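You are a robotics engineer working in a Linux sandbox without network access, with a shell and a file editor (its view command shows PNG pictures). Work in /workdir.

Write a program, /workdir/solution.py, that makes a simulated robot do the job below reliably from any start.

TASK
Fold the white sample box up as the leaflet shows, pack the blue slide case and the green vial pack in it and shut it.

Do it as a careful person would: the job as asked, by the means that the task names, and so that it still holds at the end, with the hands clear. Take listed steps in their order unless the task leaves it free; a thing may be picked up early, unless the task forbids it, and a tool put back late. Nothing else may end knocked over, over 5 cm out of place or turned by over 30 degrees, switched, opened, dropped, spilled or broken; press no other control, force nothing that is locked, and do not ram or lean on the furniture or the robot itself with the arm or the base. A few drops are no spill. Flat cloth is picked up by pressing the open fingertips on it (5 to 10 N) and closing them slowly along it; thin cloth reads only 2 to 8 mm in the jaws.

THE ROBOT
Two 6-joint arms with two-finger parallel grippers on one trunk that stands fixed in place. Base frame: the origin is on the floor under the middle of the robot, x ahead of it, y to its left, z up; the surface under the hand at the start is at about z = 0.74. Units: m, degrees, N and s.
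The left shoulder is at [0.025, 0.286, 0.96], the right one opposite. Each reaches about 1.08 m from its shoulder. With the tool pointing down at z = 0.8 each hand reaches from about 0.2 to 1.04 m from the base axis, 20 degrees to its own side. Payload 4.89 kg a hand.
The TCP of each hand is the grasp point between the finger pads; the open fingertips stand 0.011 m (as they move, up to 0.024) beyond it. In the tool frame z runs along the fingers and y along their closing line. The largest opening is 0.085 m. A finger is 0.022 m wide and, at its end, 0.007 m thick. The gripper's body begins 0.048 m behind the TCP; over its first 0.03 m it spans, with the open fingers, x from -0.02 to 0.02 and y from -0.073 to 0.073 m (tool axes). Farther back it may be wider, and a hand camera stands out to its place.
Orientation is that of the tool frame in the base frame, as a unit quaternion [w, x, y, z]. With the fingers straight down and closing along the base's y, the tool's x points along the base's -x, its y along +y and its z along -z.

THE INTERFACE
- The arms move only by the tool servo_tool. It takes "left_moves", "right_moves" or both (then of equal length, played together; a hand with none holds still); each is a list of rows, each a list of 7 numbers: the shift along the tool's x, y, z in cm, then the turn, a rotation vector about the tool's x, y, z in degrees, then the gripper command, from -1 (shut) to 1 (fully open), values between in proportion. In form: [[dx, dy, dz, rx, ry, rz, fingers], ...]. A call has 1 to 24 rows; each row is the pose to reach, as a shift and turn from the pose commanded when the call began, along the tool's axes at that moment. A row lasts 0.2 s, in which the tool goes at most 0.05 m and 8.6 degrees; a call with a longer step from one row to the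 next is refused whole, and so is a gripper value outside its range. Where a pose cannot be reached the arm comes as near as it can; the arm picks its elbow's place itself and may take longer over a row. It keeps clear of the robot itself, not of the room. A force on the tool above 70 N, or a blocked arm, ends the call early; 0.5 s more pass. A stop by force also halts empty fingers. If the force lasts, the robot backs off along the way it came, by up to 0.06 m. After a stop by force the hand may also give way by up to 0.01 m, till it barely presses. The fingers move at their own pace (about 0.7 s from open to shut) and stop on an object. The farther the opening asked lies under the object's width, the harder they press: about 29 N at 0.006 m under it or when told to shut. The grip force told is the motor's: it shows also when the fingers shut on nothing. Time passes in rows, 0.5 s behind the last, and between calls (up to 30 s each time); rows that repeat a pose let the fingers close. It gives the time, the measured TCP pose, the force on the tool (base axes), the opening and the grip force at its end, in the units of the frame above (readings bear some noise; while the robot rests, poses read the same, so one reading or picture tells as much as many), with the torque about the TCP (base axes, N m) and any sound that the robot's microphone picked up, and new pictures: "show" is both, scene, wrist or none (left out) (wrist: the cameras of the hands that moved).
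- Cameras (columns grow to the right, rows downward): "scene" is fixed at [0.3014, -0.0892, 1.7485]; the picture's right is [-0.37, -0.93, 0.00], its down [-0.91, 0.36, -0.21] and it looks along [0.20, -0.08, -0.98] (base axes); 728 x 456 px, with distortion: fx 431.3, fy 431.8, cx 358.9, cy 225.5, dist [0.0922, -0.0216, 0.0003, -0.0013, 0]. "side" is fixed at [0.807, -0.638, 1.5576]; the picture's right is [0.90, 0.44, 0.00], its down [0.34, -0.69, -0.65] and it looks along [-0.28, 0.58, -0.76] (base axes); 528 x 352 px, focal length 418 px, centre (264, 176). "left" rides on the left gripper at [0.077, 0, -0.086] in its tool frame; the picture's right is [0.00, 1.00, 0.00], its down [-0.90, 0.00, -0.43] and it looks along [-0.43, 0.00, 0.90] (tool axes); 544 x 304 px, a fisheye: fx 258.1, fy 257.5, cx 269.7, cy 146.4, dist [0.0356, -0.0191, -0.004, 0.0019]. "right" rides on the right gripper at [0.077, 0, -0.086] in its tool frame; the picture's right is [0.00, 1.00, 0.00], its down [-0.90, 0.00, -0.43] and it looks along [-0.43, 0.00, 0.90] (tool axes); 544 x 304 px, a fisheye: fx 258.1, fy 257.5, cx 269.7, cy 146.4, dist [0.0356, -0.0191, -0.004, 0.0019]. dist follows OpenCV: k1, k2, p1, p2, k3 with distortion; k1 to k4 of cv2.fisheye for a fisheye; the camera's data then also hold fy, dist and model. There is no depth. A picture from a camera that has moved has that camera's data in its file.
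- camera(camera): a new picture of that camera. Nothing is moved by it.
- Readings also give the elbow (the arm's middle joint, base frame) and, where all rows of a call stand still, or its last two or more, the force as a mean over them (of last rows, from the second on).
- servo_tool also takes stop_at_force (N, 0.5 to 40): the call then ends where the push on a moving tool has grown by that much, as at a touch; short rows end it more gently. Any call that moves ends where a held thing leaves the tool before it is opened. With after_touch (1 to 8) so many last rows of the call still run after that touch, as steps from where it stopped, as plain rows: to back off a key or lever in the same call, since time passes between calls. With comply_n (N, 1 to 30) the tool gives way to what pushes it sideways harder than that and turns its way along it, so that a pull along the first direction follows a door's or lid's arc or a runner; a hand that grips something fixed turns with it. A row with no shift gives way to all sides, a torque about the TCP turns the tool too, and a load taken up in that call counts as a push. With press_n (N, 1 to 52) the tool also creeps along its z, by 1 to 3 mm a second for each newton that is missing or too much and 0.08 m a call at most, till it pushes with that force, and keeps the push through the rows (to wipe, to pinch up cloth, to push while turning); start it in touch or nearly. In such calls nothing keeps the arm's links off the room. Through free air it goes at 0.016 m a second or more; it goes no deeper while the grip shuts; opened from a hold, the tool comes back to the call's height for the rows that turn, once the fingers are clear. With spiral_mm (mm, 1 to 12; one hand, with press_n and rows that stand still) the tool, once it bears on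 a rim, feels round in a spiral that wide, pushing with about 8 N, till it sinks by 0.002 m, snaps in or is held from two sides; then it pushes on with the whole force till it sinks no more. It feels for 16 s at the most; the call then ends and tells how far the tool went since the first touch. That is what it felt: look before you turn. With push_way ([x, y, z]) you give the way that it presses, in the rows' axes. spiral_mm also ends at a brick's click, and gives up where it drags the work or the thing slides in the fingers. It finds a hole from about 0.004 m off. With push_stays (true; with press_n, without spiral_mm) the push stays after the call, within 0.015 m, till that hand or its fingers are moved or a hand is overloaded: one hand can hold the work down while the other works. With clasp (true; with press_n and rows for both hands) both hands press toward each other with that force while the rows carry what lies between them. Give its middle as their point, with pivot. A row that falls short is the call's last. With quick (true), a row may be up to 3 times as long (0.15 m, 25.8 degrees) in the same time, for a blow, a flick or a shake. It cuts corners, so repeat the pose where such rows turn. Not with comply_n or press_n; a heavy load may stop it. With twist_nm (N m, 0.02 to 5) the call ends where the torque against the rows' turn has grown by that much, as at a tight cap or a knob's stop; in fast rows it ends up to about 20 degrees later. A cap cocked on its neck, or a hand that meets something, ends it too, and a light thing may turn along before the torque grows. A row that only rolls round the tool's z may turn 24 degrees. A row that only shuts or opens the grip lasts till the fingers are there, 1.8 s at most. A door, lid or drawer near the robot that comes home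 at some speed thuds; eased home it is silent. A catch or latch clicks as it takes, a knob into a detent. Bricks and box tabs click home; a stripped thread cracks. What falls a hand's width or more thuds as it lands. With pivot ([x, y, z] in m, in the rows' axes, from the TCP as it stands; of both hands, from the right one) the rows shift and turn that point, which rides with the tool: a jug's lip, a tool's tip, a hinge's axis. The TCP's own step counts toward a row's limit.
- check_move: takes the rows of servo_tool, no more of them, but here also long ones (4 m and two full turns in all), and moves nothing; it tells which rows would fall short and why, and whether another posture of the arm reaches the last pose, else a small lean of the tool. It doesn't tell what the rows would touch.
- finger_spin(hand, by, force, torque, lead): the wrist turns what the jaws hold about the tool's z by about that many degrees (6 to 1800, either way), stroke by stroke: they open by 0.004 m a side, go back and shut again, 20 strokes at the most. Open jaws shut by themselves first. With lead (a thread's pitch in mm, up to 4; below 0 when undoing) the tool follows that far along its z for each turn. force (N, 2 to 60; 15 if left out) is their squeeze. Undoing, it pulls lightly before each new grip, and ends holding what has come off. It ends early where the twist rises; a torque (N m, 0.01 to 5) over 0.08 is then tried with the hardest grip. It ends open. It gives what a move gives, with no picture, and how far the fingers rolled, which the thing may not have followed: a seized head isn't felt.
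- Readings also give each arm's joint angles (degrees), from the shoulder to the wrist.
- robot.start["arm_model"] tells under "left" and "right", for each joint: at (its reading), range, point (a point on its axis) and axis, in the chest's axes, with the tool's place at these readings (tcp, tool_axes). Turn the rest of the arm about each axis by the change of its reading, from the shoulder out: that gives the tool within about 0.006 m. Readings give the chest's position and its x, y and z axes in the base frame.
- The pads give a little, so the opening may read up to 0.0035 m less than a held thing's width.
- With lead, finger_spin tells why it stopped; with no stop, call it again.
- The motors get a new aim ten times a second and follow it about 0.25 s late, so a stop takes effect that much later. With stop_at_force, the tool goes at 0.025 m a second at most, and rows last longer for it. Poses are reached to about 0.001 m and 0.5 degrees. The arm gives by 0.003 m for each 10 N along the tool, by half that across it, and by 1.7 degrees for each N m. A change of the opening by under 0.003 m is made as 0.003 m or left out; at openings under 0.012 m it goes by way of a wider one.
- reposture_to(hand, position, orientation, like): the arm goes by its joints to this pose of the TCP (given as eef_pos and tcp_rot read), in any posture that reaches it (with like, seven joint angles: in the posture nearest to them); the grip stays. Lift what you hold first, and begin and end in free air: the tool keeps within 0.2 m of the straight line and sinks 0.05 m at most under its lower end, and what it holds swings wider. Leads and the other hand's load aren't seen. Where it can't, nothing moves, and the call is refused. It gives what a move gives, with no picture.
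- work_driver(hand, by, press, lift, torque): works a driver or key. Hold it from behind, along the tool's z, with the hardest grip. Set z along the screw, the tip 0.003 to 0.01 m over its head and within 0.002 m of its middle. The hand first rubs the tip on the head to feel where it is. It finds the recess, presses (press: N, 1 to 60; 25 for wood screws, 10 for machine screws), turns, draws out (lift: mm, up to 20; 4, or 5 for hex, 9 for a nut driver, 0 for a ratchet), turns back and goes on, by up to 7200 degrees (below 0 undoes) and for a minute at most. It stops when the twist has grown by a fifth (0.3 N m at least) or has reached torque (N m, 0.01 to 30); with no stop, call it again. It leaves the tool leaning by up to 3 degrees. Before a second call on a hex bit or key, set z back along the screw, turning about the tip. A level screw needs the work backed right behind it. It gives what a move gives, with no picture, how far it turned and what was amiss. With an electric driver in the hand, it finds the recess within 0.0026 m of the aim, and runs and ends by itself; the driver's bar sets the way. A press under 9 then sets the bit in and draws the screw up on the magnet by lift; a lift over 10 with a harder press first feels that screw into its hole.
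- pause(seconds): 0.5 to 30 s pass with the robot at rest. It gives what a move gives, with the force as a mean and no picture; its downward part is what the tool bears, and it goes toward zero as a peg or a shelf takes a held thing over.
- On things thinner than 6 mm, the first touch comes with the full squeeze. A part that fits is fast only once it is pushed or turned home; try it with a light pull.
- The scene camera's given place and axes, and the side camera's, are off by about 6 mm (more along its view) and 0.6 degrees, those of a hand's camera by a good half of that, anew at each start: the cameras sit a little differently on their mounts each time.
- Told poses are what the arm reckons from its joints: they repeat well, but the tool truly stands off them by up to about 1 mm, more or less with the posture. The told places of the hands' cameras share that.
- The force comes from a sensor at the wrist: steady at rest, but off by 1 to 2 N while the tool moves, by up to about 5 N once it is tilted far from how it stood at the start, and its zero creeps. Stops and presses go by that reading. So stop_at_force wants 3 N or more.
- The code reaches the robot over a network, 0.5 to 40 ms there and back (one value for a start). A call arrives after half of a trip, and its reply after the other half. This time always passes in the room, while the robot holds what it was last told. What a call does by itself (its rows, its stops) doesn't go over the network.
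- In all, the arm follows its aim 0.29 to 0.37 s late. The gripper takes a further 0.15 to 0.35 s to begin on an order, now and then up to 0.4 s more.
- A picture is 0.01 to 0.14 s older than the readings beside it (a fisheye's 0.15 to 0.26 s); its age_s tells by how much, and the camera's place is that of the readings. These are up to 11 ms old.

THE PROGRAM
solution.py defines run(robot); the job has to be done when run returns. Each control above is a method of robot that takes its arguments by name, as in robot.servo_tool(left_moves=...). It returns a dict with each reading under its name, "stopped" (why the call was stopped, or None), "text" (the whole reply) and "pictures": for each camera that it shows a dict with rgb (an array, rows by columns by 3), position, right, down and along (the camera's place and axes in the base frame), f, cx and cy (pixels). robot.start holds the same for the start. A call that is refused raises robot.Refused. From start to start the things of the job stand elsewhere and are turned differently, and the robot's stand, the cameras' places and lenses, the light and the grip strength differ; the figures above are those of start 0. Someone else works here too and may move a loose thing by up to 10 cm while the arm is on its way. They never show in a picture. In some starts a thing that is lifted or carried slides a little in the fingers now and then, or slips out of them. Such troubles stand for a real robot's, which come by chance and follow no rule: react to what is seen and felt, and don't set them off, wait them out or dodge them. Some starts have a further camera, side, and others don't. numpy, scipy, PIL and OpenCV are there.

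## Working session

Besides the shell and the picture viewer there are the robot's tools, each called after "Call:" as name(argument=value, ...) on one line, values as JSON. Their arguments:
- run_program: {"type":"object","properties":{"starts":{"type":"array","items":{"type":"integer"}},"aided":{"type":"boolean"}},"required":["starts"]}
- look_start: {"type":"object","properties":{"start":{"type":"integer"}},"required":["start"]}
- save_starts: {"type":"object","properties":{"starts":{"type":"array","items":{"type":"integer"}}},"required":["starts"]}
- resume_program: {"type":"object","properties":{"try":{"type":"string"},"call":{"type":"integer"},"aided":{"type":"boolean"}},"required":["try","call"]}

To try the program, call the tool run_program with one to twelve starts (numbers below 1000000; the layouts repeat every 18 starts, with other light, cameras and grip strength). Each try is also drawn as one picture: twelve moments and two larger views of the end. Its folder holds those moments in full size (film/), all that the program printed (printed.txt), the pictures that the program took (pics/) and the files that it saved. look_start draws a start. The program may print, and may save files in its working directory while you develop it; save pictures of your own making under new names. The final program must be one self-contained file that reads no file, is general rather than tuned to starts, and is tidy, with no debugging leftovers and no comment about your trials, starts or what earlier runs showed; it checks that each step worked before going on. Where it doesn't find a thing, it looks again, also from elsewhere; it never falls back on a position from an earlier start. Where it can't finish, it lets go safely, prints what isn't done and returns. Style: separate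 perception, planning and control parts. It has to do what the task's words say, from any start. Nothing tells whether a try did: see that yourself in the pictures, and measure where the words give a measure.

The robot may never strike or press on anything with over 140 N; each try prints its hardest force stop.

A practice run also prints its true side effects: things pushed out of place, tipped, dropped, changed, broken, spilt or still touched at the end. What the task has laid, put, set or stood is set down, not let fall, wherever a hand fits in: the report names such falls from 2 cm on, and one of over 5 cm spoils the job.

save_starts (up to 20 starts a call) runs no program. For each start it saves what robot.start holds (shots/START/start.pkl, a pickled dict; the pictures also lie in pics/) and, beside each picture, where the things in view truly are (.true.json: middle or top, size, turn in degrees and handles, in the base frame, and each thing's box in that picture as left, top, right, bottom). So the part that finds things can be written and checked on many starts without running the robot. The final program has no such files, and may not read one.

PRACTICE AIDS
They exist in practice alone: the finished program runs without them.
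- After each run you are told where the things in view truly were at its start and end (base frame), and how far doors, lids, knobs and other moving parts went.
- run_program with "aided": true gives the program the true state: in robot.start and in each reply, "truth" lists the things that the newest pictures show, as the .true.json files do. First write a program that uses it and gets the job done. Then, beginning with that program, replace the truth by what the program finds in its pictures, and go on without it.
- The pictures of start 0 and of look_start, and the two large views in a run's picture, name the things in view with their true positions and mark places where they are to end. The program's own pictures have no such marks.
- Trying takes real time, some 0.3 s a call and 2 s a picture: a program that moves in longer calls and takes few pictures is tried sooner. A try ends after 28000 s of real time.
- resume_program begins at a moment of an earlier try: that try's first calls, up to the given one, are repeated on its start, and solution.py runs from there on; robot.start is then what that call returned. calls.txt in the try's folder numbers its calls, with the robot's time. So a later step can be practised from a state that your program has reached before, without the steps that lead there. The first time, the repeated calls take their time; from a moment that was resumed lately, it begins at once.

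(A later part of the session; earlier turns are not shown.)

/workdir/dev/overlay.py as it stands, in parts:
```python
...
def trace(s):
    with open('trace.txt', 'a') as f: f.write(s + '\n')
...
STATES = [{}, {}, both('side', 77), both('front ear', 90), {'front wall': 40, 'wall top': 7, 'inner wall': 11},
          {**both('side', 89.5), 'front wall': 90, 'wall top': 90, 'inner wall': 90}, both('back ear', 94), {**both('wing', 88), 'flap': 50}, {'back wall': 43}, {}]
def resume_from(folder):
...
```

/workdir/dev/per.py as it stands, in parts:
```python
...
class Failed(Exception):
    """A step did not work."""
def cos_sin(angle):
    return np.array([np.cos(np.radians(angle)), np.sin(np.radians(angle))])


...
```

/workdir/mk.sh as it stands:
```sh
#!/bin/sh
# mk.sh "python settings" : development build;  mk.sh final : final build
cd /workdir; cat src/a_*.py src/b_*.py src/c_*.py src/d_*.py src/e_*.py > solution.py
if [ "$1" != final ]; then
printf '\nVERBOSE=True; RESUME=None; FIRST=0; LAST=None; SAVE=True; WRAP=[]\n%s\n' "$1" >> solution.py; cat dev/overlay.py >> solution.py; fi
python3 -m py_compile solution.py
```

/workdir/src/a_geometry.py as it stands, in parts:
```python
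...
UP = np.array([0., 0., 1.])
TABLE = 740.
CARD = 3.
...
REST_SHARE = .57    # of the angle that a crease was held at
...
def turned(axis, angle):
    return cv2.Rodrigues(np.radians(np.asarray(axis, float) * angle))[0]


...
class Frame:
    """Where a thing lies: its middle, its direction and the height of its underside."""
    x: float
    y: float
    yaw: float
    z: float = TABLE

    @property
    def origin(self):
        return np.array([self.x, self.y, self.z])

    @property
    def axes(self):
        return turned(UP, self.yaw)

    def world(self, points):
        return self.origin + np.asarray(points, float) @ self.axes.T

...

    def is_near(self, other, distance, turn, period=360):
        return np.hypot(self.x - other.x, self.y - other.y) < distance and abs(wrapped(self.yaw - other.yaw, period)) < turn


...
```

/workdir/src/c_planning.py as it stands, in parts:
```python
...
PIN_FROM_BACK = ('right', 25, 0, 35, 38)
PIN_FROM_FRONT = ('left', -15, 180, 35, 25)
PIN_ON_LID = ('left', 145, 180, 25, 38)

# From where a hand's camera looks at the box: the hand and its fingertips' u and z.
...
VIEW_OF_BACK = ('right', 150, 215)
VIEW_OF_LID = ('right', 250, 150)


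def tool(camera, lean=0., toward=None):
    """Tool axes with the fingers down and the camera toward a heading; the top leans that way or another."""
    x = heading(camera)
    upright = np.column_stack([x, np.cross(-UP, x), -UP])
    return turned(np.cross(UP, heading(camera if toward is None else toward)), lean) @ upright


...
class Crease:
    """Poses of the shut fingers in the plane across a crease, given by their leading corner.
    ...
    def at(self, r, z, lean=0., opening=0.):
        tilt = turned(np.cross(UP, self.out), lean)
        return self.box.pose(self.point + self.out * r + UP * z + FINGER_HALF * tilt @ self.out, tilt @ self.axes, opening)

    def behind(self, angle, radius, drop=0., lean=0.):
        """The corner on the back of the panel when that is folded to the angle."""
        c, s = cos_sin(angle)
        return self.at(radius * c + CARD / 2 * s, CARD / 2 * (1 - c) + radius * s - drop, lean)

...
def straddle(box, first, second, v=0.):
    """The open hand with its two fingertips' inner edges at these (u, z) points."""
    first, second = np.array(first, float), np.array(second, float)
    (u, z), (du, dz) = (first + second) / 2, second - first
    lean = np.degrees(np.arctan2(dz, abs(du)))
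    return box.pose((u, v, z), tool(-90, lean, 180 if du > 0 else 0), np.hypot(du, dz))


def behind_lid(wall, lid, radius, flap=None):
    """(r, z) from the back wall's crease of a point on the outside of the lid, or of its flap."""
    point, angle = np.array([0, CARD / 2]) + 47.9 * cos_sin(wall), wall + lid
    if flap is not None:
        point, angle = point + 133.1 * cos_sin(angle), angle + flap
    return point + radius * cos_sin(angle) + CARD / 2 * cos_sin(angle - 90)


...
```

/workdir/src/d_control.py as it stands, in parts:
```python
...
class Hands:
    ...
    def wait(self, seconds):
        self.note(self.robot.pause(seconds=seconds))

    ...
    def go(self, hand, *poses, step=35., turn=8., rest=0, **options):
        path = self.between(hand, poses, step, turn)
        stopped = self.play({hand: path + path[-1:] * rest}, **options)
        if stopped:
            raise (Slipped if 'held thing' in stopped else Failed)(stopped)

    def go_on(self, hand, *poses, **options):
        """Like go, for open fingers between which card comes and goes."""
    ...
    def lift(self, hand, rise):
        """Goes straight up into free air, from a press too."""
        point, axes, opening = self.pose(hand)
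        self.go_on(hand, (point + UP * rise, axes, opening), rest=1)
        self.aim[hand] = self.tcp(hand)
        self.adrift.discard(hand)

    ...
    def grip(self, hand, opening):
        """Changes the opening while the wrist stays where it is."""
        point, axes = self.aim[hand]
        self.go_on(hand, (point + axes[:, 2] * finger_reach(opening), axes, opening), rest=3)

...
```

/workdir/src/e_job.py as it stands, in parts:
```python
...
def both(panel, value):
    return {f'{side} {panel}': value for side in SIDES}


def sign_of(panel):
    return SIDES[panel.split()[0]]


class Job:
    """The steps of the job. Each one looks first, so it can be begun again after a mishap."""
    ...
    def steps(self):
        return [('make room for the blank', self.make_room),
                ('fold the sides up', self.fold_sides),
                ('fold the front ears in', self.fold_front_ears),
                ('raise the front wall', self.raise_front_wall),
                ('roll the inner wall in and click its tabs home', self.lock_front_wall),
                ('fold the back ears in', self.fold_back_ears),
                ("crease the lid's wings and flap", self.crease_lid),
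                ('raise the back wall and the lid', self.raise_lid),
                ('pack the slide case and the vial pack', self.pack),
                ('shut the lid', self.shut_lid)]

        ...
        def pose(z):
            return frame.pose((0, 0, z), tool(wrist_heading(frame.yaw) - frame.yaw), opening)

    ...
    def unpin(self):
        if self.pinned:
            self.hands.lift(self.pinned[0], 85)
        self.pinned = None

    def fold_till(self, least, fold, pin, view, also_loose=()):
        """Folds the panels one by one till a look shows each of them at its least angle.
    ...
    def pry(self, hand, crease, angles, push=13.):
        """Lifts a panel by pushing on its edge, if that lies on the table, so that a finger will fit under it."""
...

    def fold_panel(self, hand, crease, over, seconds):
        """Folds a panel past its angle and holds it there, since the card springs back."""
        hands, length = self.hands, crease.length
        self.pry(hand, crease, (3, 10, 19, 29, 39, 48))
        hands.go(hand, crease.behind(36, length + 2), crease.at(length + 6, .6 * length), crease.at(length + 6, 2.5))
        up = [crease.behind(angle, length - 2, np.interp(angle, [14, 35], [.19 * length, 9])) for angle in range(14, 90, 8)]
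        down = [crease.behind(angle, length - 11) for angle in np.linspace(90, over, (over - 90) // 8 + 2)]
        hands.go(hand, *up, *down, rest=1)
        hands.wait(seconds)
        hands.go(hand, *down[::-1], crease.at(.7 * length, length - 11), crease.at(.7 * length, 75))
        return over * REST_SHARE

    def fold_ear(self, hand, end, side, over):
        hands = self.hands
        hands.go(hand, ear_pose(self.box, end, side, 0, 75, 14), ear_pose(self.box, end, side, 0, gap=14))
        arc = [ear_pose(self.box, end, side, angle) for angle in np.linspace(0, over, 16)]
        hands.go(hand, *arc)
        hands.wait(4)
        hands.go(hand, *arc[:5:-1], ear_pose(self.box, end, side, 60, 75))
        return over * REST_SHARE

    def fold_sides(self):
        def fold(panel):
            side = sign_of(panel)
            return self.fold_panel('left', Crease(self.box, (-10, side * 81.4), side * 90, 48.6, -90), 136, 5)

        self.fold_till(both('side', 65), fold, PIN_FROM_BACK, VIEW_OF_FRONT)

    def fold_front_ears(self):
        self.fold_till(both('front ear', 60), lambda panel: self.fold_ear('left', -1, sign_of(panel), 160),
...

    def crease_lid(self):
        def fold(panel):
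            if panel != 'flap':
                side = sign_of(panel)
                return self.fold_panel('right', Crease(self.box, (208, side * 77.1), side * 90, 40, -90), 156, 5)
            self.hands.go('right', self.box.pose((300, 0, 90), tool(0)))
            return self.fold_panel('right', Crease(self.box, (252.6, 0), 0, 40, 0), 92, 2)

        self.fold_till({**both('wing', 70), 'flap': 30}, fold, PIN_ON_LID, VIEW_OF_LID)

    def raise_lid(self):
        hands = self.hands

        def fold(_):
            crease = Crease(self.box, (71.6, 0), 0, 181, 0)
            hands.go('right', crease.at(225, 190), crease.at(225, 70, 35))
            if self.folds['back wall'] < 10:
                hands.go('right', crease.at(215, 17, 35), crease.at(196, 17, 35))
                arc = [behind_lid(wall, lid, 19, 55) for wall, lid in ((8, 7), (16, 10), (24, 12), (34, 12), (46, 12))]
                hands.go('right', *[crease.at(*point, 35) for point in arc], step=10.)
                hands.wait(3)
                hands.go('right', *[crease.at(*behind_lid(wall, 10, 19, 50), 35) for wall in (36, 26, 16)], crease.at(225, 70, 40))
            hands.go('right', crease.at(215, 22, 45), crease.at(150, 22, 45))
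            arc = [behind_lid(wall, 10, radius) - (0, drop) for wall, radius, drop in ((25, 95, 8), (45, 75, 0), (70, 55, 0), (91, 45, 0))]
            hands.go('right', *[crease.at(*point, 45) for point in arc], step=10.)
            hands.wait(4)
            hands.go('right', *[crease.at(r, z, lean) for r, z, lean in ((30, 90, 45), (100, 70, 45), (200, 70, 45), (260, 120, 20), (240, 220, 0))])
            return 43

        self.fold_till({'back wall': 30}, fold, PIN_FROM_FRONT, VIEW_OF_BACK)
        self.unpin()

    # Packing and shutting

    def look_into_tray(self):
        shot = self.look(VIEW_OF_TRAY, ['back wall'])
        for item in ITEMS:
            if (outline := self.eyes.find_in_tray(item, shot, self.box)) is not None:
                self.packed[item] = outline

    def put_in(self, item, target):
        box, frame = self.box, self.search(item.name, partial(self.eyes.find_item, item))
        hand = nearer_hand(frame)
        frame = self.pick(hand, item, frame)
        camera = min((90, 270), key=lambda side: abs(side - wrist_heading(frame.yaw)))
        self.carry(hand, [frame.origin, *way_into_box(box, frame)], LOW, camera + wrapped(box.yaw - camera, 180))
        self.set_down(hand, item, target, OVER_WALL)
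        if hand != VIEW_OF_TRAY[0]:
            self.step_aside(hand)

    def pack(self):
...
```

View /workdir/dev/w.png

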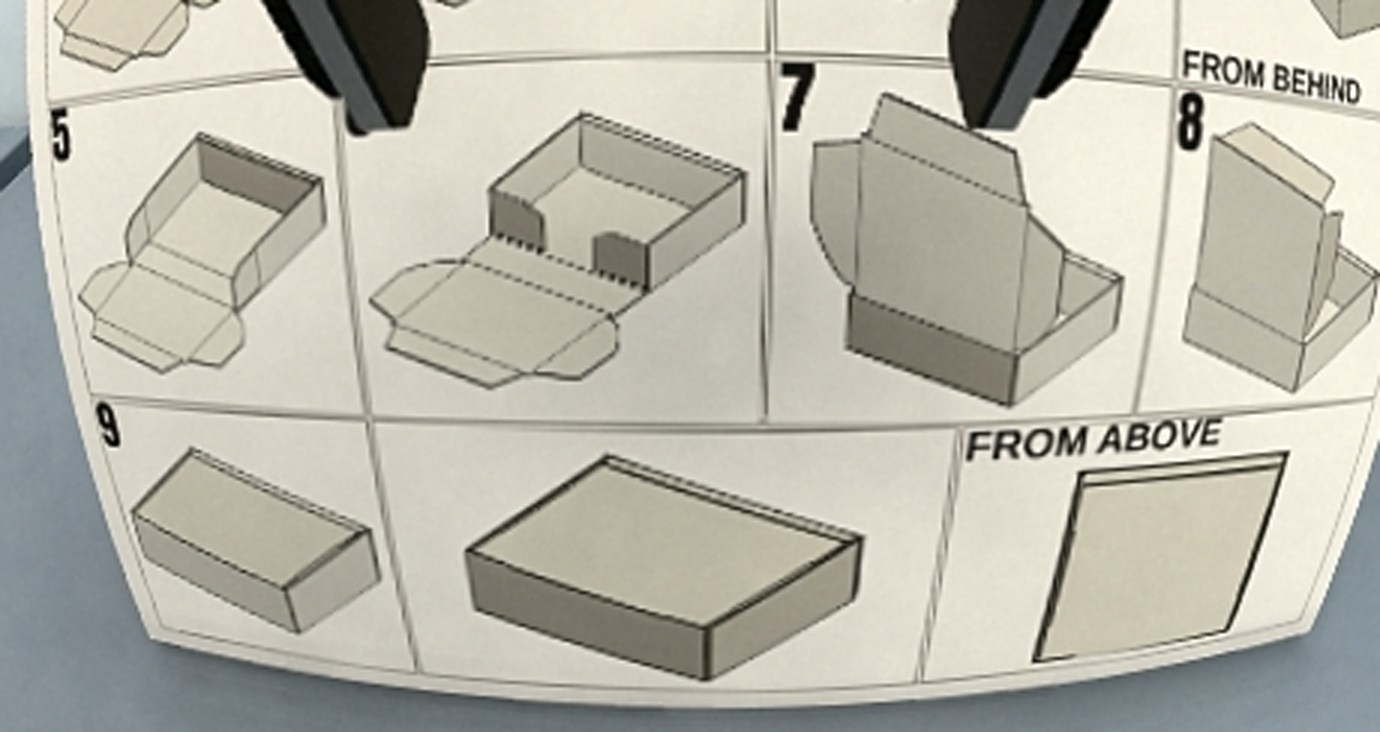

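```bash
cd /workdir && python3 - <<'EOF'
p='src/a_geometry.py'; s=open(p).read()
s=s.replace('''    """Where a thing lies: its middle, its direction and the height of its underside."""
    x: float
    y: float
    yaw: float
    z: float = TABLE
''','''    """Where a thing lies: its middle, its direction, the height of its underside and its slope."""
    x: float
    y: float
    yaw: float
    z: float = TABLE
    slope: float = 0.
''')
s=s.replace('''        return turned(UP, self.yaw)

''','''        return turned(UP, self.yaw) @ turned((0, -1, 0), self.slope)

''')
s=s.replace('''    def is_near(self''','''    def folded(self, u, angle):
        """The frame in which what lies beyond the crease at u keeps its coordinates when it is folded up."""
        crease, slope = (u, 0, CARD / 2), self.slope + angle
        x, y, z = self.world(crease) - Frame(0, 0, self.yaw, 0, slope).world(crease)
        return Frame(x, y, self.yaw, z, slope)

    def is_near(self''')
open(p,'w').write(s)

p='src/c_planning.py'; s=open(p).read()
s=s.replace("PIN_ON_LID = ('left', 145, 180, 25, 38)\n","").replace("VIEW_OF_LID = ('right', 250, 150)\n","")
s=s.replace("PIN_FROM_FRONT = ('left', -15, 180, 35, 25)","PIN_FROM_FRONT = ('left', -15, 180, 35, 35)")
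s=s.replace('''def behind_lid(''','''def fork(panel, u, opening):
    """The hand in line with a raised panel, the fingertips on either side of it at that u."""
    return panel.pose((u, 0, CARD / 2), tool(-90, 90, 0), opening)


def behind_lid(''')
open(p,'w').write(s)

p='src/e_job.py'; s=open(p).read()
s=s.replace('''                ("crease the lid's wings and flap", self.crease_lid),
                ('raise the back wall and the lid', self.raise_lid),
''','''                ('raise the back wall and the lid', self.raise_lid),
                ("fold the lid's wings and flap in", self.fold_wings_and_flap),
''')
a=s.index('    def fold_panel'); b=s.index('    def fold_ear')
s=s[:a]+'''    def fold_panel(self, hand, crease, start, over, lean=0.):
        """Folds a panel past its angle and holds it there, since the card springs back. A lean gets the fingers under it."""
        hands, length = self.hands, crease.length
        leans = {angle: np.interp(angle, [0, 80], [lean, 0]) for angle in range(start, 90, 8)}
        up = [crease.behind(angle, length - 2 - tilt / 7, 9, tilt) for angle, tilt in leans.items()]
        down = [crease.behind(angle, length - 11) for angle in np.linspace(90, over, (over - 90) // 8 + 2)]
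        hands.go(hand, *up, *down, rest=1)
        hands.wait(5)
        hands.go(hand, *down[::-1], crease.at(.7 * length, length - 11), crease.at(.7 * length, 75))
        return over * REST_SHARE

'''+s[b:]
s=s.replace('''            side = sign_of(panel)
            return self.fold_panel('left', Crease(self.box, (-10, side * 81.4), side * 90, 48.6, -90), 136, 5)
''','''            side = sign_of(panel)
            crease = Crease(self.box, (-10, side * 81.4), side * 90, 48.6, -90)
            self.pry('left', crease, (3, 10, 19, 29, 39, 48))
            self.hands.go('left', crease.behind(36, 50.6), crease.at(54.6, 29), crease.at(54.6, 2.5))
            return self.fold_panel('left', crease, 14, 136)
''')
a=s.index('    def crease_lid'); b=s.index('    # Packing and shutting')
s=s[:a]+'''    def raise_lid(self):
        hands = self.hands

        def fold(_):
            hands.go('right', self.box.pose((297, 0, 190), tool(0)))
            crease = Crease(self.box, (71.6, 0), 0, 181, 0)
            if self.folds['back wall'] < 10:
                self.lift_lid_off_table(crease)
            hands.go('right', crease.at(235, 70, 40), crease.at(215, 22, 45), crease.at(150, 22, 45))
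            arc = [behind_lid(wall, 10, radius) - (0, drop) for wall, radius, drop in ((25, 95, 8), (45, 75, 0), (70, 55, 0), (91, 45, 0))]
            hands.go('right', *[crease.at(*point, 45) for point in arc], step=10.)
            hands.wait(4)
            hands.go('right', *[crease.at(r, z, lean) for r, z, lean in ((30, 90, 45), (100, 70, 45), (200, 70, 45), (260, 120, 20), (240, 220, 0))])
            return 43

        self.fold_till({'back wall': 30}, fold, PIN_FROM_FRONT, VIEW_OF_BACK)

    def lift_lid_off_table(self, crease):
        """Pries the lid's far end up and lifts the lid by that, till it stays high enough to get the fingers under it."""
        hands, end = self.hands, Crease(self.box, (252.6, 0), 0, 40, 0)
        self.pry('right', end, (3, 10, 19, 29, 39, 48))
        hands.wait(2)
        hands.go('right', end.behind(36, 42), end.at(46, 24), end.at(46, 9.5, 20))
        arc = [behind_lid(wall, lid, 19, 45) for wall, lid in ((8, 7), (16, 10), (24, 12), (34, 12), (46, 12))]
        hands.go('right', end.at(28, 9.5, 20), end.at(20, 15, 35), *[crease.at(*point, 35) for point in arc], step=10.)
        hands.wait(3)
        hands.go('right', *[crease.at(*behind_lid(wall, 10, 19, 35), 35) for wall in (36, 26, 16)])
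        self.folds['flap'] = 25

    def fold_wings_and_flap(self):
        least = {**both('wing', 70), 'flap': 35}

        def fold(panel):
            lid = self.box.folded(71.6, self.folds['back wall'])
            if panel == 'flap':
                return self.fold_flap(lid)
            self.fold_wings(lid, [wing for wing in both('wing', 0) if self.folds[wing] < least[wing]])
            return self.folds[panel]

        self.fold_till(least, fold, PIN_FROM_FRONT, VIEW_OF_BACK)
        self.unpin()

    def fold_wings(self, lid, wings):
        """The right hand holds the lid by its far end while the left one folds the wings."""
        hands = self.hands
        hands.go('right', fork(lid, 335, 70), fork(lid, 240, 70))
        hands.grip('right', 0)
        self.unpin()
        hands.go('left', lid.pose((208, 0, 110), tool(-90)))
        for wing in wings:
            crease = Crease(lid, (208, sign_of(wing) * 77.1), sign_of(wing) * 90, 40, -90)
            hands.go('left', crease.at(55, 75, 20), crease.at(55, -15, 35))
            self.folds[wing] = self.fold_panel('left', crease, -10, 158, 35)
        hands.go('left', self.box.pose((-40, 0, 170), tool(-90, 35, 180)), self.box.pose((-40, 0, 170), tool(180, 35)))
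        hands.grip('right', 40)
        hands.go('right', fork(lid, 335, 40))
        self.folds['flap'] = 10

    def fold_flap(self, lid):
        """The right hand pinches the flap and turns it about its crease."""
        hands, over = self.hands, 92
        hands.go('right', fork(lid, 335, 70), fork(lid, 267, 70))
        hands.grip('right', 0)
        arc = [fork(lid.folded(250.6, angle), 256, 0) for angle in np.linspace(0, over, 13)]
        hands.go('right', *arc, rest=1)
        hands.wait(2)
        hands.go('right', *arc[:5:-1])
        hands.grip('right', 25)
        hands.lift('right', 60)
        return over * REST_SHARE

'''+s[b:]
open(p,'w').write(s)
p='dev/overlay.py'; s=open(p).read()
s=s.replace("{**both('wing', 88), 'flap': 50}, {'back wall': 43}, {}]","{'back wall': 43, 'flap': 25}, {**both('wing', 88), 'flap': 50}, {}]")
open(p,'w').write(s)
EOF
grep -n "^c16[0-4]\|^c14[2-5]" runs/051_start30/trace.txt | cut -c1-100; ./mk.sh "FIRST=6; LAST=8; RESUME='051_start30'; ATTEMPTS=1"
```

```text
140:c142 290s l [-68.9, -30.1, 115.7] F[-0.2, -0.3, -0.3] w30 Ls=90 Rs=90 Lfe=90 Rfe=90 fw=90 wt=95 
141:c143 291s l [-69.9, 34.6, 170.3] F[0.4, 0.1, 0.3] w0 Ls=90 Lfe=90 Rfe=90 fw=90 wt=95 iw=85
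144:c145 294s r [149.8, 35.0, 214.9] F[0.5, -0.1, -0.5] w0 Ls=90 Rs=90 Lfe=90 Rfe=90 fw=90 wt=95 iw=
158:c161 335s r [106.5, -58.3, 74.9] F[-0.1, -0.3, -0.6] w0 Ls=90 Rs=90 Lfe=90 Rfe=90 Lbe=94 Rbe=95 
159:c162 338s r [149.5, 36.1, 215.0] F[-0.1, -0.2, -0.7] w0 Ls=90 Rs=90 Lfe=90 Rfe=90 Lbe=94 Rbe=95 
162:c164 340s l [-15.0, -0.7, 83.1] F[0.2, -0.8, -1.4] w0 Ls=90 Rs=90 Lfe=90 Rfe=90 Lbe=94 Rbe=95 fw
```

Call:
resume_program(try="051_start30", call=164, aided=true)

```text
start 30: the program ran to its end; ended at 507 s after 76 calls; force stops 0; side effects: sp box is still touched; picture: runs/054_start30/film.png
truly, at the start (base frame, m): white sample box middle [0.444, -0.048, 0.741], turned -132.0 degrees; blue slide case middle [0.358, 0.222, 0.749], turned 143.0 degrees; white sample box inside top [0.445, -0.049, 0.743], turned -132.0 degrees; green vial pack middle [0.394, -0.34, 0.749], turned -83.0 degrees; white sample box right lid wing middle [0.52, -0.246, 0.741], turned to 0.0 degrees (shut 90.0, open 0.0); white sample box lid flap middle [0.645, -0.231, 0.741], turned to 0.0 degrees (shut 90.0, open 0.0); white sample box right back ear middle [0.443, -0.19, 0.741], turned to 0.0 degrees (shut 90.0, open 0.0); white sample box lid middle [0.581, -0.173, 0.741], turned to 0.0 degrees (shut 90.0, open 0.0); white sample box left side middle [0.515, 0.03, 0.741], turned to -0.0 degrees (shut 90.0, open 0.0); white sample box left front ear middle [0.443, 0.096, 0.741], turned to -0.0 degrees (shut 90.0, open 0.0); white sample box left back ear middle [0.585, -0.034, 0.741], turned to 0.0 degrees (shut 90.0, open 0.0); box leaflet middle [0.905, 0.016, 0.873], turned -101.0 degrees; white sample box back wall middle [0.515, -0.113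, 0.741], turned to -0.0 degrees (shut 90.0, open 0.0); white sample box right side middle [0.373, -0.126, 0.741], turned to -0.0 degrees (shut 90.0, open 0.0); white sample box left lid wing middle [0.648, -0.105, 0.741], turned to 0.0 degrees (shut 90.0, open 0.0); white sample box front wall middle [0.373, 0.016, 0.741], turned to -0.0 degrees (shut 90.0, open 0.0)
truly, at the end (base frame, m): white sample box middle [0.547, 0.009, 0.741], turned 180.0 degrees; blue slide case middle [0.358, 0.222, 0.749], turned 143.0 degrees; white sample box inside top [0.547, 0.008, 0.743], turned 180.0 degrees; green vial pack middle [0.394, -0.34, 0.749], turned -83.0 degrees; white sample box inner wall middle [0.548, 0.074, 0.765], turned to 86.0 degrees (shut 90.0, open 0.0); white sample box front wall middle [0.548, 0.081, 0.766], turned to 89.4 degrees (shut 90.0, open 0.0); white sample box wall top middle [0.548, 0.078, 0.789], turned to 93.2 degrees (shut 90.0, open 0.0); white sample box right front ear middle [0.495, 0.078, 0.766], turned to 89.6 degrees (shut 90.0, open 0.0); white sample box left front ear middle [0.6, 0.078, 0.766], turned to 89.6 degrees (shut 90.0, open 0.0); white sample box right side middle [0.466, 0.01, 0.766], turned to 89.6 degrees (shut 90.0, open 0.0); white sample box left side middle [0.629, 0.009, 0.766], turned to 89.6 degrees (shut 90.0, open 0.0); white sample box right back ear middle [0.492, -0.056, 0.766], turned to 94.9 degrees (shut 90.0, open 0.0); white sample box left back ear middle [0.602, -0.057, 0.766], turned to 94.4 degrees (shut 90.0, open 0.0); white sample box back wall middle [0.547, -0.086, 0.741], turned to 0.1 degrees (shut 90.0, open 0.0); white sample box lid middle [0.546, -0.177, 0.742], turned to -0.1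 degrees (shut 90.0, open 0.0); white sample box right lid wing middle [0.451, -0.179, 0.742], turned to 0.0 degrees (shut 90.0, open 0.0)
truly, parts that move: white sample box right lid wing turns from 90 (shut) to 0 (open) degrees: 0 at the start, 0 to 0 on the way, 0 at the end; white sample box lid flap turns from 90 (shut) to 0 (open) degrees: 0 at the start, 0 to 0 on the way, -0 at the end; white sample box right back ear turns from 90 (shut) to 0 (open) degrees: 0 at the start, -0.2 to 163.9 on the way, 94.9 at the end; white sample box lid turns from 90 (shut) to 0 (open) degrees: 0 at the start, -0.2 to 10.1 on the way, -0.1 at the end; white sample box left side turns from 90 (shut) to 0 (open) degrees: -0 at the start, -0.1 to 134.2 on the way, 89.6 at the end; white sample box left front ear turns from 90 (shut) to 0 (open) degrees: -0 at the start, -0.2 to 153.6 on the way, 89.6 at the end; white sample box left back ear turns from 90 (shut) to 0 (open) degrees: 0 at the start, -0.3 to 163 on the way, 94.4 at the end; white sample box back wall turns from 90 (shut) to 0 (open) degrees: -0 at the start, -0.7 to 0.9 on the way, 0.1 at the end
507s c76 !! the back wall did not stay folded Ls=90 Rs=90 Lfe=90 Rfe=90 Lbe=94 Rbe=95 fw=89 wt=93 iw=86 box[1, 1],0
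507s c76 FAILED in raise the back wall and the lid: the back wall did not stay folded  box[1, 1],0
```

```bash
cd /workdir && cat > dev/tr2.sh <<'EOF'
#!/bin/sh
cut -c1-220 runs/$1*/trace.txt | sed 's/Ls=90 //; s/Rs=90 //; s/Lfe=90 //; s/Rfe=90 //; s/fw=.. wt=9. iw=8.//; s/Lbe=9. //; s/Rbe=9. //'
EOF
chmod +x dev/tr2.sh; dev/tr2.sh 054
```

```text
== 6 raise the back wall and the lid
c1 343s r [150.3, 34.0, 215.0] F[0.3, 0.0, -0.2] w0 
  box right share 0.94 err [-0.7, -0.0],-0.1 at 543,7,-90 bw 1/0.0
c3 345s l [-14.7, 0.0, 13.2] F[0.2, -0.7, -0.6] w0 
c4 347s l [-14.9, -0.2, 9.4] F[0.9, -0.5, 0.4] w0  STOP stopped in row 7 (left hand): the force on the tool changed 
c5 349s l [-14.8, -0.0, 8.8] F[0.3, -8.9, 34.8] w0 
c6 351s r [150.2, 34.0, 214.7] F[-0.2, -0.2, -0.7] w0 
  box right share 0.92 err [-1.2, -0.4],-0.1 at 543,8,-90 bw 1/0.1
c8 355s r [296.8, -1.1, 189.8] F[-0.8, -0.3, -0.5] w0 
c9 357s r [310.6, -1.2, 3.3] F[-0.1, -0.2, -0.2] w0 
c10 359s r [310.4, -0.7, 0.5] F[-0.8, -0.5, 1.8] w0  STOP stopped in row 6 (right hand): the force on the tool changed
c11 360s r [304.2, 0.2, 0.4] F[0.9, -0.7, 0.7] w0 
c12 362s r [304.2, -0.0, 0.4] F[7.6, 0.3, 0.8] w0 
c13 363s r [304.1, 0.0, 0.5] F[13.7, -1.1, 1.4] w0 
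c14 364s r [303.6, -0.0, 2.0] F[11.2, 1.0, -0.9] w0 
c15 365s r [303.5, 0.0, 5.3] F[13.6, -0.2, -0.5] w0 
c16 366s r [302.9, -0.1, 11.3] F[13.4, -0.2, -0.3] w0  lid=2
c17 367s r [301.4, 0.3, 17.3] F[17.9, 0.1, 0.1] w0  lid=4
c18 368s r [300.1, 0.2, 23.1] F[20.8, 0.2, 1.1] w0  lid=7
c19 369s r [298.0, 0.5, 28.6] F[24.7, -0.7, 2.5] w0  lid=9
c21 374s r [309.6, 0.2, 5.5] F[-1.2, 0.7, 0.2] w0 
c22 379s r [194.3, -1.0, 151.0] F[-1.5, 1.8, 0.1] w0 
c23 380s r [180.8, -0.5, 160.6] F[-1.5, 1.5, 0.1] w0 
c25 385s r [256.4, -0.9, 82.2] F[-2.2, 1.0, 0.0] w0 
c26 387s r [229.7, -0.5, 13.9] F[-2.0, 2.3, 0.3] w0 
c27 392s r [71.3, -0.2, 84.6] F[-2.4, 1.5, 0.6] w0 
c29 401s r [321.6, 0.2, 219.5] F[-0.2, -0.6, -0.8] w0 
c30 404s r [149.6, 34.8, 213.7] F[0.5, 0.3, -0.7] w0 
  box right share 0.81 err [-1.4, -0.2],-0.3 at 546,10,-91 bw -0/0.1
c32 408s r [296.9, -0.7, 189.0] F[-0.2, -0.7, -0.5] w0 
c33 410s r [310.5, -0.3, 3.2] F[-0.3, -0.6, -0.2] w0 
c34 412s r [310.4, 0.1, 0.4] F[0.0, -1.2, 0.9] w0  STOP stopped in row 6 (right hand): the force on the tool changed
c35 414s r [304.8, -0.0, 0.4] F[1.2, -0.5, 1.6] w0 
c36 415s r [304.6, 0.1, 0.5] F[11.0, -0.6, 2.0] w0 
c37 416s r [304.7, -0.1, 1.3] F[10.3, -0.3, -0.3] w0 
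c38 417s r [304.8, -0.3, 5.7] F[11.9, 1.6, -0.4] w0 
c39 418s r [303.9, -0.5, 11.3] F[14.6, -0.1, 0.0] w0  lid=3
c40 419s r [303.3, -0.3, 17.4] F[18.6, -0.1, 0.6] w0  lid=5
c41 420s r [301.7, -0.2, 24.0] F[21.7, -0.2, 1.6] w0  lid=8
c42 422s r [299.8, -0.1, 29.7] F[24.7, -0.2, 2.7] w0  lid=10
c44 426s r [309.8, -0.6, 5.1] F[-1.6, 0.3, 0.3] w0 
c45 432s r [194.7, -0.8, 151.1] F[-1.6, 1.5, 0.2] w0 
c46 433s r [182.2, -0.2, 161.6] F[-1.9, 1.6, 0.1] w0 
c48 438s r [257.1, -0.5, 82.5] F[-2.0, 1.6, 0.5] w0 
c49 440s r [229.3, -0.9, 14.7] F[-2.2, 2.7, 0.4] w0 
c50 445s r [71.9, -0.8, 86.3] F[-2.0, 2.6, 0.2] w0 
c52 453s r [323.1, -0.4, 219.4] F[-0.4, -0.7, -0.8] w0 
c53 457s r [150.8, 34.3, 215.1] F[0.5, -0.1, -0.5] w0 
  box right share 0.80 err [-1.1, -0.2],-0.2 at 546,10,-91 bw -0/0.1
c55 461s r [297.8, 0.3, 189.6] F[-0.2, -0.6, -0.3] w0 
c56 463s r [310.8, -0.1, 3.2] F[-0.1, -0.2, -0.2] w0 
c57 465s r [310.5, -0.3, 0.7] F[-0.5, -0.4, -0.4] w0  STOP stopped in row 6 (right hand): the force on the tool changed
c58 466s r [305.0, 0.2, 0.4] F[1.0, -0.3, 1.4] w0 
c59 467s r [304.3, -0.1, 0.4] F[10.2, -0.8, 2.3] w0 
c60 469s r [304.3, -0.1, 0.5] F[14.8, -1.2, 2.0] w0 
c61 470s r [304.2, -0.1, 1.5] F[12.9, -1.9, -0.3] w0 
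c62 471s r [304.1, -0.1, 5.6] F[14.3, -0.1, -0.2] w0 
c63 472s r [304.0, 0.1, 11.9] F[14.4, -0.8, -0.3] w0  lid=3
c64 473s r [303.2, -0.0, 18.2] F[18.9, -0.9, 0.7] w0  lid=5
c65 474s r [301.6, 0.7, 25.4] F[22.1, -1.6, 1.9] w0  lid=8
c66 475s r [300.3, 0.6, 31.1] F[24.9, -1.1, 3.1] w0  lid=10
c68 480s r [309.5, -0.3, 5.6] F[-1.2, 0.6, 0.2] w0 
c69 485s r [193.8, 0.8, 151.2] F[-1.5, 1.4, 0.5] w0 
c70 486s r [181.1, 1.0, 160.5] F[-1.7, 1.1, 0.1] w0 
c72 491s r [255.9, 0.1, 82.7] F[-1.7, 1.3, 0.7] w0 
c73 493s r [228.5, -0.3, 13.6] F[-2.4, 1.6, 0.6] w0 
c74 498s r [71.1, 1.3, 85.5] F[-2.3, 2.2, 0.1] w0 
c76 507s r [321.9, 0.0, 219.9] F[-0.1, -0.5, -0.6] w0 
  !! the back wall did not stay folded
```

```bash
cd /workdir && python3 - <<'EOF'
p='src/e_job.py'; s=open(p).read()
a=s.index('    def raise_lid'); b=s.index('    def fold_wings_and_flap')
s=s[:a]+'''    def raise_lid(self):
        hands = self.hands

        def fold(_):
            hands.go('right', self.box.pose((297, 0, 190), tool(0)))
            if self.folds['back wall'] < 12:
                crease = Crease(self.box, (119.5, 0), 0, 173, 0)
                self.pry('right', crease, (.8, 2.5, 5, 9, 14, 19, 24, 28))
                hands.wait(2)
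                hands.go('right', crease.behind(22, 177))
            crease = Crease(self.box, (71.6, 0), 0, 221, 0)
            hands.go('right', crease.at(232, 50, 20), crease.at(230, 13.5, 35))
            arc = [behind_lid(wall, 17, radius) for wall, radius in ((5, 148), (18, 140), (30, 130), (40, 110), (50, 80), (70, 55), (91, 45))]
            hands.go('right', crease.at(205, 13.5, 35), *[crease.at(*point, 45) for point in arc], step=10.)
            hands.wait(4)
            hands.go('right', *[crease.at(r, z, lean) for r, z, lean in ((30, 90, 45), (100, 70, 45), (200, 70, 45), (260, 120, 20), (240, 220, 0))])
            self.folds['lid'] = 8
            return 43

        self.fold_till({'back wall': 30}, fold, PIN_FROM_FRONT, VIEW_OF_BACK)

'''+s[b:]
s=s.replace("lid = self.box.folded(71.6, self.folds['back wall'])","lid = self.box.folded(71.6, self.folds['back wall']).folded(119.5, self.folds['lid'])")
s=s.replace("        self.folds['flap'] = 10\n","")
open(p,'w').write(s)
p='dev/overlay.py'; s=open(p).read()
s=s.replace("{'back wall': 43, 'flap': 25}","{'back wall': 43, 'lid': 8}")
open(p,'w').write(s)
EOF
cat > dev/t_once.txt <<'EOF'
_ft0=Job.fold_till
def _ft1(self,least,fold,*a,**k):
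    n=[0]
    def once(panel):
        n[0]+=1
        if n[0]>(2 if 'flap' in least else 1): raise Failed('dev: second fold')
        return fold(panel)
    return _ft0(self,least,once,*a,**k)
Job.fold_till=_ft1
EOF
./mk.sh "FIRST=6; LAST=8; RESUME='051_start30'; ATTEMPTS=1
$(cat dev/t_once.txt)"
```

```text
(no output)
```

Call:
resume_program(try="051_start30", call=164, aided=true)

```text
start 30: the program ran to its end; ended at 468 s after 51 calls; force stops 0; side effects: none; picture: runs/055_start30/film.png
truly, at the start (base frame, m): white sample box middle [0.444, -0.048, 0.741], turned -132.0 degrees; blue slide case middle [0.358, 0.222, 0.749], turned 143.0 degrees; white sample box inside top [0.445, -0.049, 0.743], turned -132.0 degrees; green vial pack middle [0.394, -0.34, 0.749], turned -83.0 degrees; white sample box right lid wing middle [0.52, -0.246, 0.741], turned to 0.0 degrees (shut 90.0, open 0.0); white sample box lid flap middle [0.645, -0.231, 0.741], turned to 0.0 degrees (shut 90.0, open 0.0); white sample box right back ear middle [0.443, -0.19, 0.741], turned to 0.0 degrees (shut 90.0, open 0.0); white sample box lid middle [0.581, -0.173, 0.741], turned to 0.0 degrees (shut 90.0, open 0.0); white sample box left side middle [0.515, 0.03, 0.741], turned to -0.0 degrees (shut 90.0, open 0.0); white sample box left front ear middle [0.443, 0.096, 0.741], turned to -0.0 degrees (shut 90.0, open 0.0); white sample box left back ear middle [0.585, -0.034, 0.741], turned to 0.0 degrees (shut 90.0, open 0.0); box leaflet middle [0.905, 0.016, 0.873], turned -101.0 degrees; white sample box back wall middle [0.515, -0.113, 0.741], turned to -0.0 degrees (shut 90.0, open 0.0); white sample box right side middle [0.373, -0.126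, 0.741], turned to -0.0 degrees (shut 90.0, open 0.0); white sample box left lid wing middle [0.648, -0.105, 0.741], turned to 0.0 degrees (shut 90.0, open 0.0); white sample box front wall middle [0.373, 0.016, 0.741], turned to -0.0 degrees (shut 90.0, open 0.0)
truly, at the end (base frame, m): white sample box middle [0.547, 0.031, 0.741], turned 180.0 degrees; blue slide case middle [0.358, 0.222, 0.749], turned 143.0 degrees; white sample box inside top [0.547, 0.029, 0.743], turned 180.0 degrees; green vial pack middle [0.394, -0.34, 0.749], turned -83.0 degrees; white sample box lid flap middle [0.546, -0.156, 0.882], turned to -1.1 degrees (shut 90.0, open 0.0)
truly, parts that move: white sample box right lid wing turns from 90 (shut) to 0 (open) degrees: 0 at the start, 0 to 150 on the way, 87.8 at the end; white sample box lid flap turns from 90 (shut) to 0 (open) degrees: 0 at the start, -13.3 to 5.9 on the way, -1.1 at the end; white sample box right back ear turns from 90 (shut) to 0 (open) degrees: 0 at the start, 0 to 95 on the way, 94.7 at the end; white sample box lid turns from 90 (shut) to 0 (open) degrees: 0 at the start, 0 to 114.1 on the way, 60 at the end; white sample box left side turns from 90 (shut) to 0 (open) degrees: -0 at the start, -0 to 89.8 on the way, 89.6 at the end; white sample box left front ear turns from 90 (shut) to 0 (open) degrees: -0 at the start, -0 to -0 on the way, -0 at the end; white sample box left back ear turns from 90 (shut) to 0 (open) degrees: 0 at the start, 0 to 94.5 on the way, 94.2 at the end; white sample box back wall turns from 90 (shut) to 0 (open) degrees: -0 at the start, -0 to 13.9 on the way, 3.9 at the end
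397s c30 == 6 Ls=90 Rs=90 Lbe=94 Rbe=95 fw=89 wt=93 iw=86 bw=4 lid=61 box[1, 1],-0
468s c51 !! the box is not where it was  box[-23, 1],0
468s c51 FAILED in fold the lid's wings and flap in: the box is not where it was  box[-23, 1],0
```

```bash
cd /workdir; dev/tr2.sh 055
```

```text
== 6 raise the back wall and the lid
c1 343s r [150.3, 34.1, 214.9] F[-0.2, -0.1, 0.2] w0 
  box right share 0.93 err [-0.7, -0.0],-0.1 at 543,7,-90 bw 1/0.0
c3 345s l [-14.7, -0.1, 13.3] F[0.4, -0.6, -0.5] w0 
c4 347s l [-14.8, -0.3, 9.4] F[0.4, -0.4, 0.2] w0  STOP stopped in row 7 (left hand): the force on the tool changed 
c5 349s l [-14.8, -0.2, 8.8] F[0.2, -9.2, 34.5] w0 
c6 351s r [150.1, 34.0, 214.6] F[0.1, 0.0, -0.3] w0 
  box right share 0.91 err [-1.1, -0.3],-0.1 at 543,8,-90 bw 1/0.1
c8 355s r [296.9, -0.7, 189.3] F[-0.1, -0.4, -0.6] w0 
c9 357s r [309.8, -0.3, 3.5] F[-0.1, -0.6, -0.6] w0 
c10 359s r [310.3, -1.2, 0.8] F[-0.4, -0.4, 0.0] w0  STOP stopped in row 6 (right hand): the force on the tool changed
c11 360s r [304.3, 0.4, 0.4] F[0.4, -1.5, 1.2] w0 
c12 361s r [304.0, 0.5, 0.5] F[7.3, 0.2, 0.8] w0 
c13 362s r [303.8, 0.5, 0.5] F[13.8, -0.9, 1.3] w0 
c14 364s r [303.6, 0.2, 2.3] F[11.8, 1.1, -0.6] w0 
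c15 365s r [303.1, 0.6, 7.5] F[13.1, -0.6, -0.2] w0 
c16 366s r [302.6, 0.6, 14.7] F[13.2, -0.4, -0.5] w0  lid=3
c17 367s r [301.5, 0.7, 26.6] F[11.1, -0.5, 0.2] w0  bw=2 lid=6
c18 368s r [298.6, 0.7, 41.4] F[14.0, -0.5, 1.1] w0  bw=2 lid=11
c19 369s r [294.1, 0.7, 56.7] F[12.5, 0.8, 2.5] w0  bw=2 lid=15 flap=5
c20 370s r [288.8, 0.6, 69.7] F[10.9, -1.3, 2.7] w0  lid=21 flap=6
c21 372s r [283.4, 0.7, 80.8] F[11.3, -1.8, 4.3] w0  lid=26 flap=6
c23 375s r [295.1, 0.2, 66.5] F[-0.5, -0.4, -0.8] w0  lid=6
c24 377s r [310.7, 0.6, 7.2] F[-1.5, 1.7, 0.7] w0  lid=6
c25 382s r [151.1, 0.2, 106.4] F[-1.3, 2.1, 0.7] w0  bw=13 lid=64
c26 385s r [66.4, 0.8, 84.8] F[-0.8, 2.1, 0.6] w0  bw=14 lid=114
c28 394s r [322.2, -0.3, 220.0] F[-0.5, -0.7, -0.5] w0  bw=4 lid=61
c29 397s r [149.1, 35.6, 214.4] F[0.5, -0.1, -0.4] w0  bw=4 lid=61
  box right share 0.62 err [-0.6, -0.6],0.0 at 545,8,-90 bw 53/3.8
== 7 fold the lid's wings and flap in
c31 401s r [149.9, 35.3, 214.6] F[-0.1, -0.3, -0.1] w0  bw=4 lid=61
  box right share 0.61 err [-0.5, -0.1],0.2 at 546,8,-90 Lw 0/0.0 Rw -12/0.0 flap 1/1.2
c33 408s r [158.7, 0.2, 145.3] F[-1.8, 1.4, 0.6] w70  bw=4 lid=61
c34 410s r [155.0, 0.5, 137.9] F[-0.2, 1.4, -0.1] w3  bw=6 lid=69 flap=-13
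c35 412s l [-13.7, -2.0, 78.6] F[0.2, -0.5, -0.5] w0  bw=4 lid=56 flap=-2
c36 415s l [49.3, 0.1, 169.8] F[1.1, -1.6, -1.2] w0  bw=4 lid=56 flap=-2
c37 417s l [164.2, 141.4, 105.9] F[1.4, -0.5, 0.3] w0 wt=93 iw=86 bw=4 lid=56 flap=-2
c38 423s l [131.6, 62.7, 123.9] F[-2.0, -0.3, -1.4] w0  bw=4 lid=57 Lw=149 flap=-2
c40 432s l [80.2, 116.7, 152.4] F[1.3, -1.2, -1.3] w0  bw=4 lid=56 Lw=88 flap=-2
c41 435s l [163.7, -141.6, 106.4] F[-0.2, -2.0, -2.6] w0  bw=4 lid=56 Lw=88 flap=-2
c42 440s l [132.1, -61.4, 123.7] F[-1.6, -3.1, -0.7] w0  bw=4 lid=59 Lw=88 Rw=149 flap=-4
c44 449s l [80.1, -116.0, 152.2] F[1.4, -1.5, -1.1] w0  bw=4 lid=58 Lw=88 Rw=88 flap=-3
c45 453s l [-39.6, 0.2, 170.2] F[0.3, -0.7, -0.7] w0  bw=4 lid=58 Lw=88 Rw=88 flap=-3
c46 455s r [155.7, 1.0, 139.1] F[-1.8, 1.3, -0.2] w40  bw=4 lid=60 Lw=88 Rw=88
c47 457s r [204.8, 0.8, 227.8] F[-1.4, 1.0, 0.5] w40  bw=4 lid=60 Lw=88 Rw=88
c48 459s r [149.1, 35.5, 214.4] F[0.6, 0.1, -0.4] w0  bw=4 lid=60 Lw=88 Rw=88
  box right None
c50 468s l [-511.6, -145.0, 250.0] F[0.2, 0.6, -0.1] w0 r [527.0, -145.4, 250.2] F[-0.3, -0.5, -0.4] w0 
  box scene None
  !! the box is not where it was
```

```bash
cd /workdir && python3 - <<'EOF'
p='src/e_job.py'; s=open(p).read()
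a=s.index('    def raise_lid'); b=s.index('    def fold_wings_and_flap')
s=s[:a]+'''    def raise_lid(self):
        """The right hand gets a finger under the lid's far end, pinches the lid and swings it upright."""
        hands = self.hands

        def fold(_):
            box, slope = self.box, max(self.folds['back wall'] - 4, 0)
            if slope < 6:
                crease, slope = Crease(box, (119.5, 0), 0, 173, 0), 0
                hands.go('right', box.pose((297, 0, 190), tool(0)))
                self.pry('right', crease, (.8, 2.5, 5, 9, 14, 20, 26, 32), 10)
                hands.wait(2)
                hands.go('right', crease.behind(26, 178), crease.at(200, 110))
            hands.go('right', scoop(box, 45, 90), scoop(box, slope, 35), scoop(box, slope))
            hands.go_on('right', *[scoop(box, angle) for angle in np.linspace(slope, 40, 6)], step=12.)
            hands.go_on('right', *[fork(box.folded(71.6, 40), u, 14) for u in (273, 236)], step=12., rest=2)
            hands.grip('right', 0)
            arc = [fork(box.folded(71.6, angle), 235, 0) for angle in range(45, 91, 5)]
            hands.go('right', *arc, rest=1)
            hands.wait(4)
            hands.go('right', *arc[::-1])
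            self.release_lid(box.folded(71.6, 45))
            return 45

        self.fold_till({'back wall': 30}, fold, PIN_FROM_FRONT, VIEW_OF_BACK)

    def release_lid(self, lid):
        self.hands.grip('right', 40)
        self.hands.go_on('right', fork(lid, 335, 40))

'''+s[b:]
s=s.replace("lid = self.box.folded(71.6, self.folds['back wall']).folded(119.5, self.folds['lid'])","lid = self.box.folded(71.6, self.folds['back wall'])")
s=s.replace("""        hands.grip('right', 40)
        hands.go('right', fork(lid, 335, 40))
""","        self.release_lid(lid)\n")
open(p,'w').write(s)
p='src/c_planning.py'; s=open(p).read()
s=s.replace('''def fork(''','''def scoop(box, slope, back=0.):
    """The open hand with its lower finger as a ramp under the far end of the lid, which rises at that slope."""
    u, z = 219 * cos_sin(slope) - 19 * cos_sin(37)
    tip = np.array([71.6 + u + back, max(z, 7.5)])
    return straddle(box, tip, tip + 60 * cos_sin(127))


def fork(''')
open(p,'w').write(s)
p='dev/overlay.py'; s=open(p).read()
s=s.replace("{'back wall': 43, 'lid': 8}","{'back wall': 43}")
open(p,'w').write(s)
EOF
./mk.sh "FIRST=6; LAST=8; RESUME='051_start30'; ATTEMPTS=1
$(cat dev/t_once.txt)"
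```

```text
(no output)
```

Call:
resume_program(try="051_start30", call=164, aided=true)

```text
start 30: the program ran to its end; ended at 499 s after 74 calls; force stops 0; side effects: none; picture: runs/056_start30/film.png
truly, at the start (base frame, m): white sample box middle [0.444, -0.048, 0.741], turned -132.0 degrees; blue slide case middle [0.358, 0.222, 0.749], turned 143.0 degrees; white sample box inside top [0.445, -0.049, 0.743], turned -132.0 degrees; green vial pack middle [0.394, -0.34, 0.749], turned -83.0 degrees; white sample box right lid wing middle [0.52, -0.246, 0.741], turned to 0.0 degrees (shut 90.0, open 0.0); white sample box lid flap middle [0.645, -0.231, 0.741], turned to 0.0 degrees (shut 90.0, open 0.0); white sample box right back ear middle [0.443, -0.19, 0.741], turned to 0.0 degrees (shut 90.0, open 0.0); white sample box lid middle [0.581, -0.173, 0.741], turned to 0.0 degrees (shut 90.0, open 0.0); white sample box left side middle [0.515, 0.03, 0.741], turned to -0.0 degrees (shut 90.0, open 0.0); white sample box left front ear middle [0.443, 0.096, 0.741], turned to -0.0 degrees (shut 90.0, open 0.0); white sample box left back ear middle [0.585, -0.034, 0.741], turned to 0.0 degrees (shut 90.0, open 0.0); box leaflet middle [0.905, 0.016, 0.873], turned -101.0 degrees; white sample box back wall middle [0.515, -0.113, 0.741], turned to -0.0 degrees (shut 90.0, open 0.0); white sample box right side middle [0.373, -0.126, 0.741], turned to -0.0 degrees (shut 90.0, open 0.0); white sample box left lid wing middle [0.648, -0.105, 0.741], turned to 0.0 degrees (shut 90.0, open 0.0); white sample box front wall middle [0.373, 0.016, 0.741], turned to -0.0 degrees (shut 90.0, open 0.0)
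truly, at the end (base frame, m): white sample box middle [0.547, 0.012, 0.741], turned 180.0 degrees; blue slide case middle [0.358, 0.222, 0.749], turned 143.0 degrees; white sample box inside top [0.547, 0.011, 0.743], turned 180.0 degrees; green vial pack middle [0.394, -0.34, 0.749], turned -83.0 degrees; white sample box wall top middle [0.547, 0.081, 0.789], turned to 93.2 degrees (shut 90.0, open 0.0); white sample box inner wall middle [0.547, 0.077, 0.765], turned to 85.9 degrees (shut 90.0, open 0.0); white sample box front wall middle [0.547, 0.084, 0.766], turned to 89.4 degrees (shut 90.0, open 0.0); white sample box right side middle [0.465, 0.012, 0.766], turned to 89.6 degrees (shut 90.0, open 0.0); white sample box left side middle [0.628, 0.012, 0.766], turned to 89.6 degrees (shut 90.0, open 0.0); white sample box lid flap middle [0.546, -0.203, 0.873], turned to 40.7 degrees (shut 90.0, open 0.0); white sample box right back ear middle [0.492, -0.054, 0.766], turned to 94.8 degrees (shut 90.0, open 0.0); white sample box left back ear middle [0.601, -0.054, 0.766], turned to 94.4 degrees (shut 90.0, open 0.0); white sample box back wall middle [0.546, -0.081, 0.753], turned to 28.8 degrees (shut 90.0, open 0.0); white sample box left lid wing middle [0.624, -0.141, 0.825], turned to 88.7 degrees (shut 90.0, open 0.0); white sample box lid middle [0.546, -0.151, 0.809], turned to 13.3 degrees (shut 90.0, open 0.0); white sample box right lid wing middle [0.469, -0.141, 0.825], turned to 89.0 degrees (shut 90.0, open 0.0)
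truly, parts that move: white sample box right lid wing turns from 90 (shut) to 0 (open) degrees: 0 at the start, 0 to 152.1 on the way, 89 at the end; white sample box lid flap turns from 90 (shut) to 0 (open) degrees: 0 at the start, -7.8 to 86.9 on the way, 40.7 at the end; white sample box right back ear turns from 90 (shut) to 0 (open) degrees: 0 at the start, 0 to 95 on the way, 94.8 at the end; white sample box lid turns from 90 (shut) to 0 (open) degrees: 0 at the start, -0.1 to 32.5 on the way, 13.3 at the end; white sample box left side turns from 90 (shut) to 0 (open) degrees: -0 at the start, -0 to 89.8 on the way, 89.6 at the end; white sample box left front ear turns from 90 (shut) to 0 (open) degrees: -0 at the start, -0 to -0 on the way, -0 at the end; white sample box left back ear turns from 90 (shut) to 0 (open) degrees: 0 at the start, 0 to 94.5 on the way, 94.4 at the end; white sample box back wall turns from 90 (shut) to 0 (open) degrees: -0 at the start, -0 to 67.9 on the way, 28.8 at the end
411s c40 == 6 Ls=90 Rs=90 Lbe=94 Rbe=95 fw=89 wt=93 iw=86 bw=31 lid=12 box[1, 0],-0
499s c74 == 7 bw=29 Lw=89 Rw=89 flap=41 box[0, 0],0
499s c74 DONE  box[0, 0],0
```

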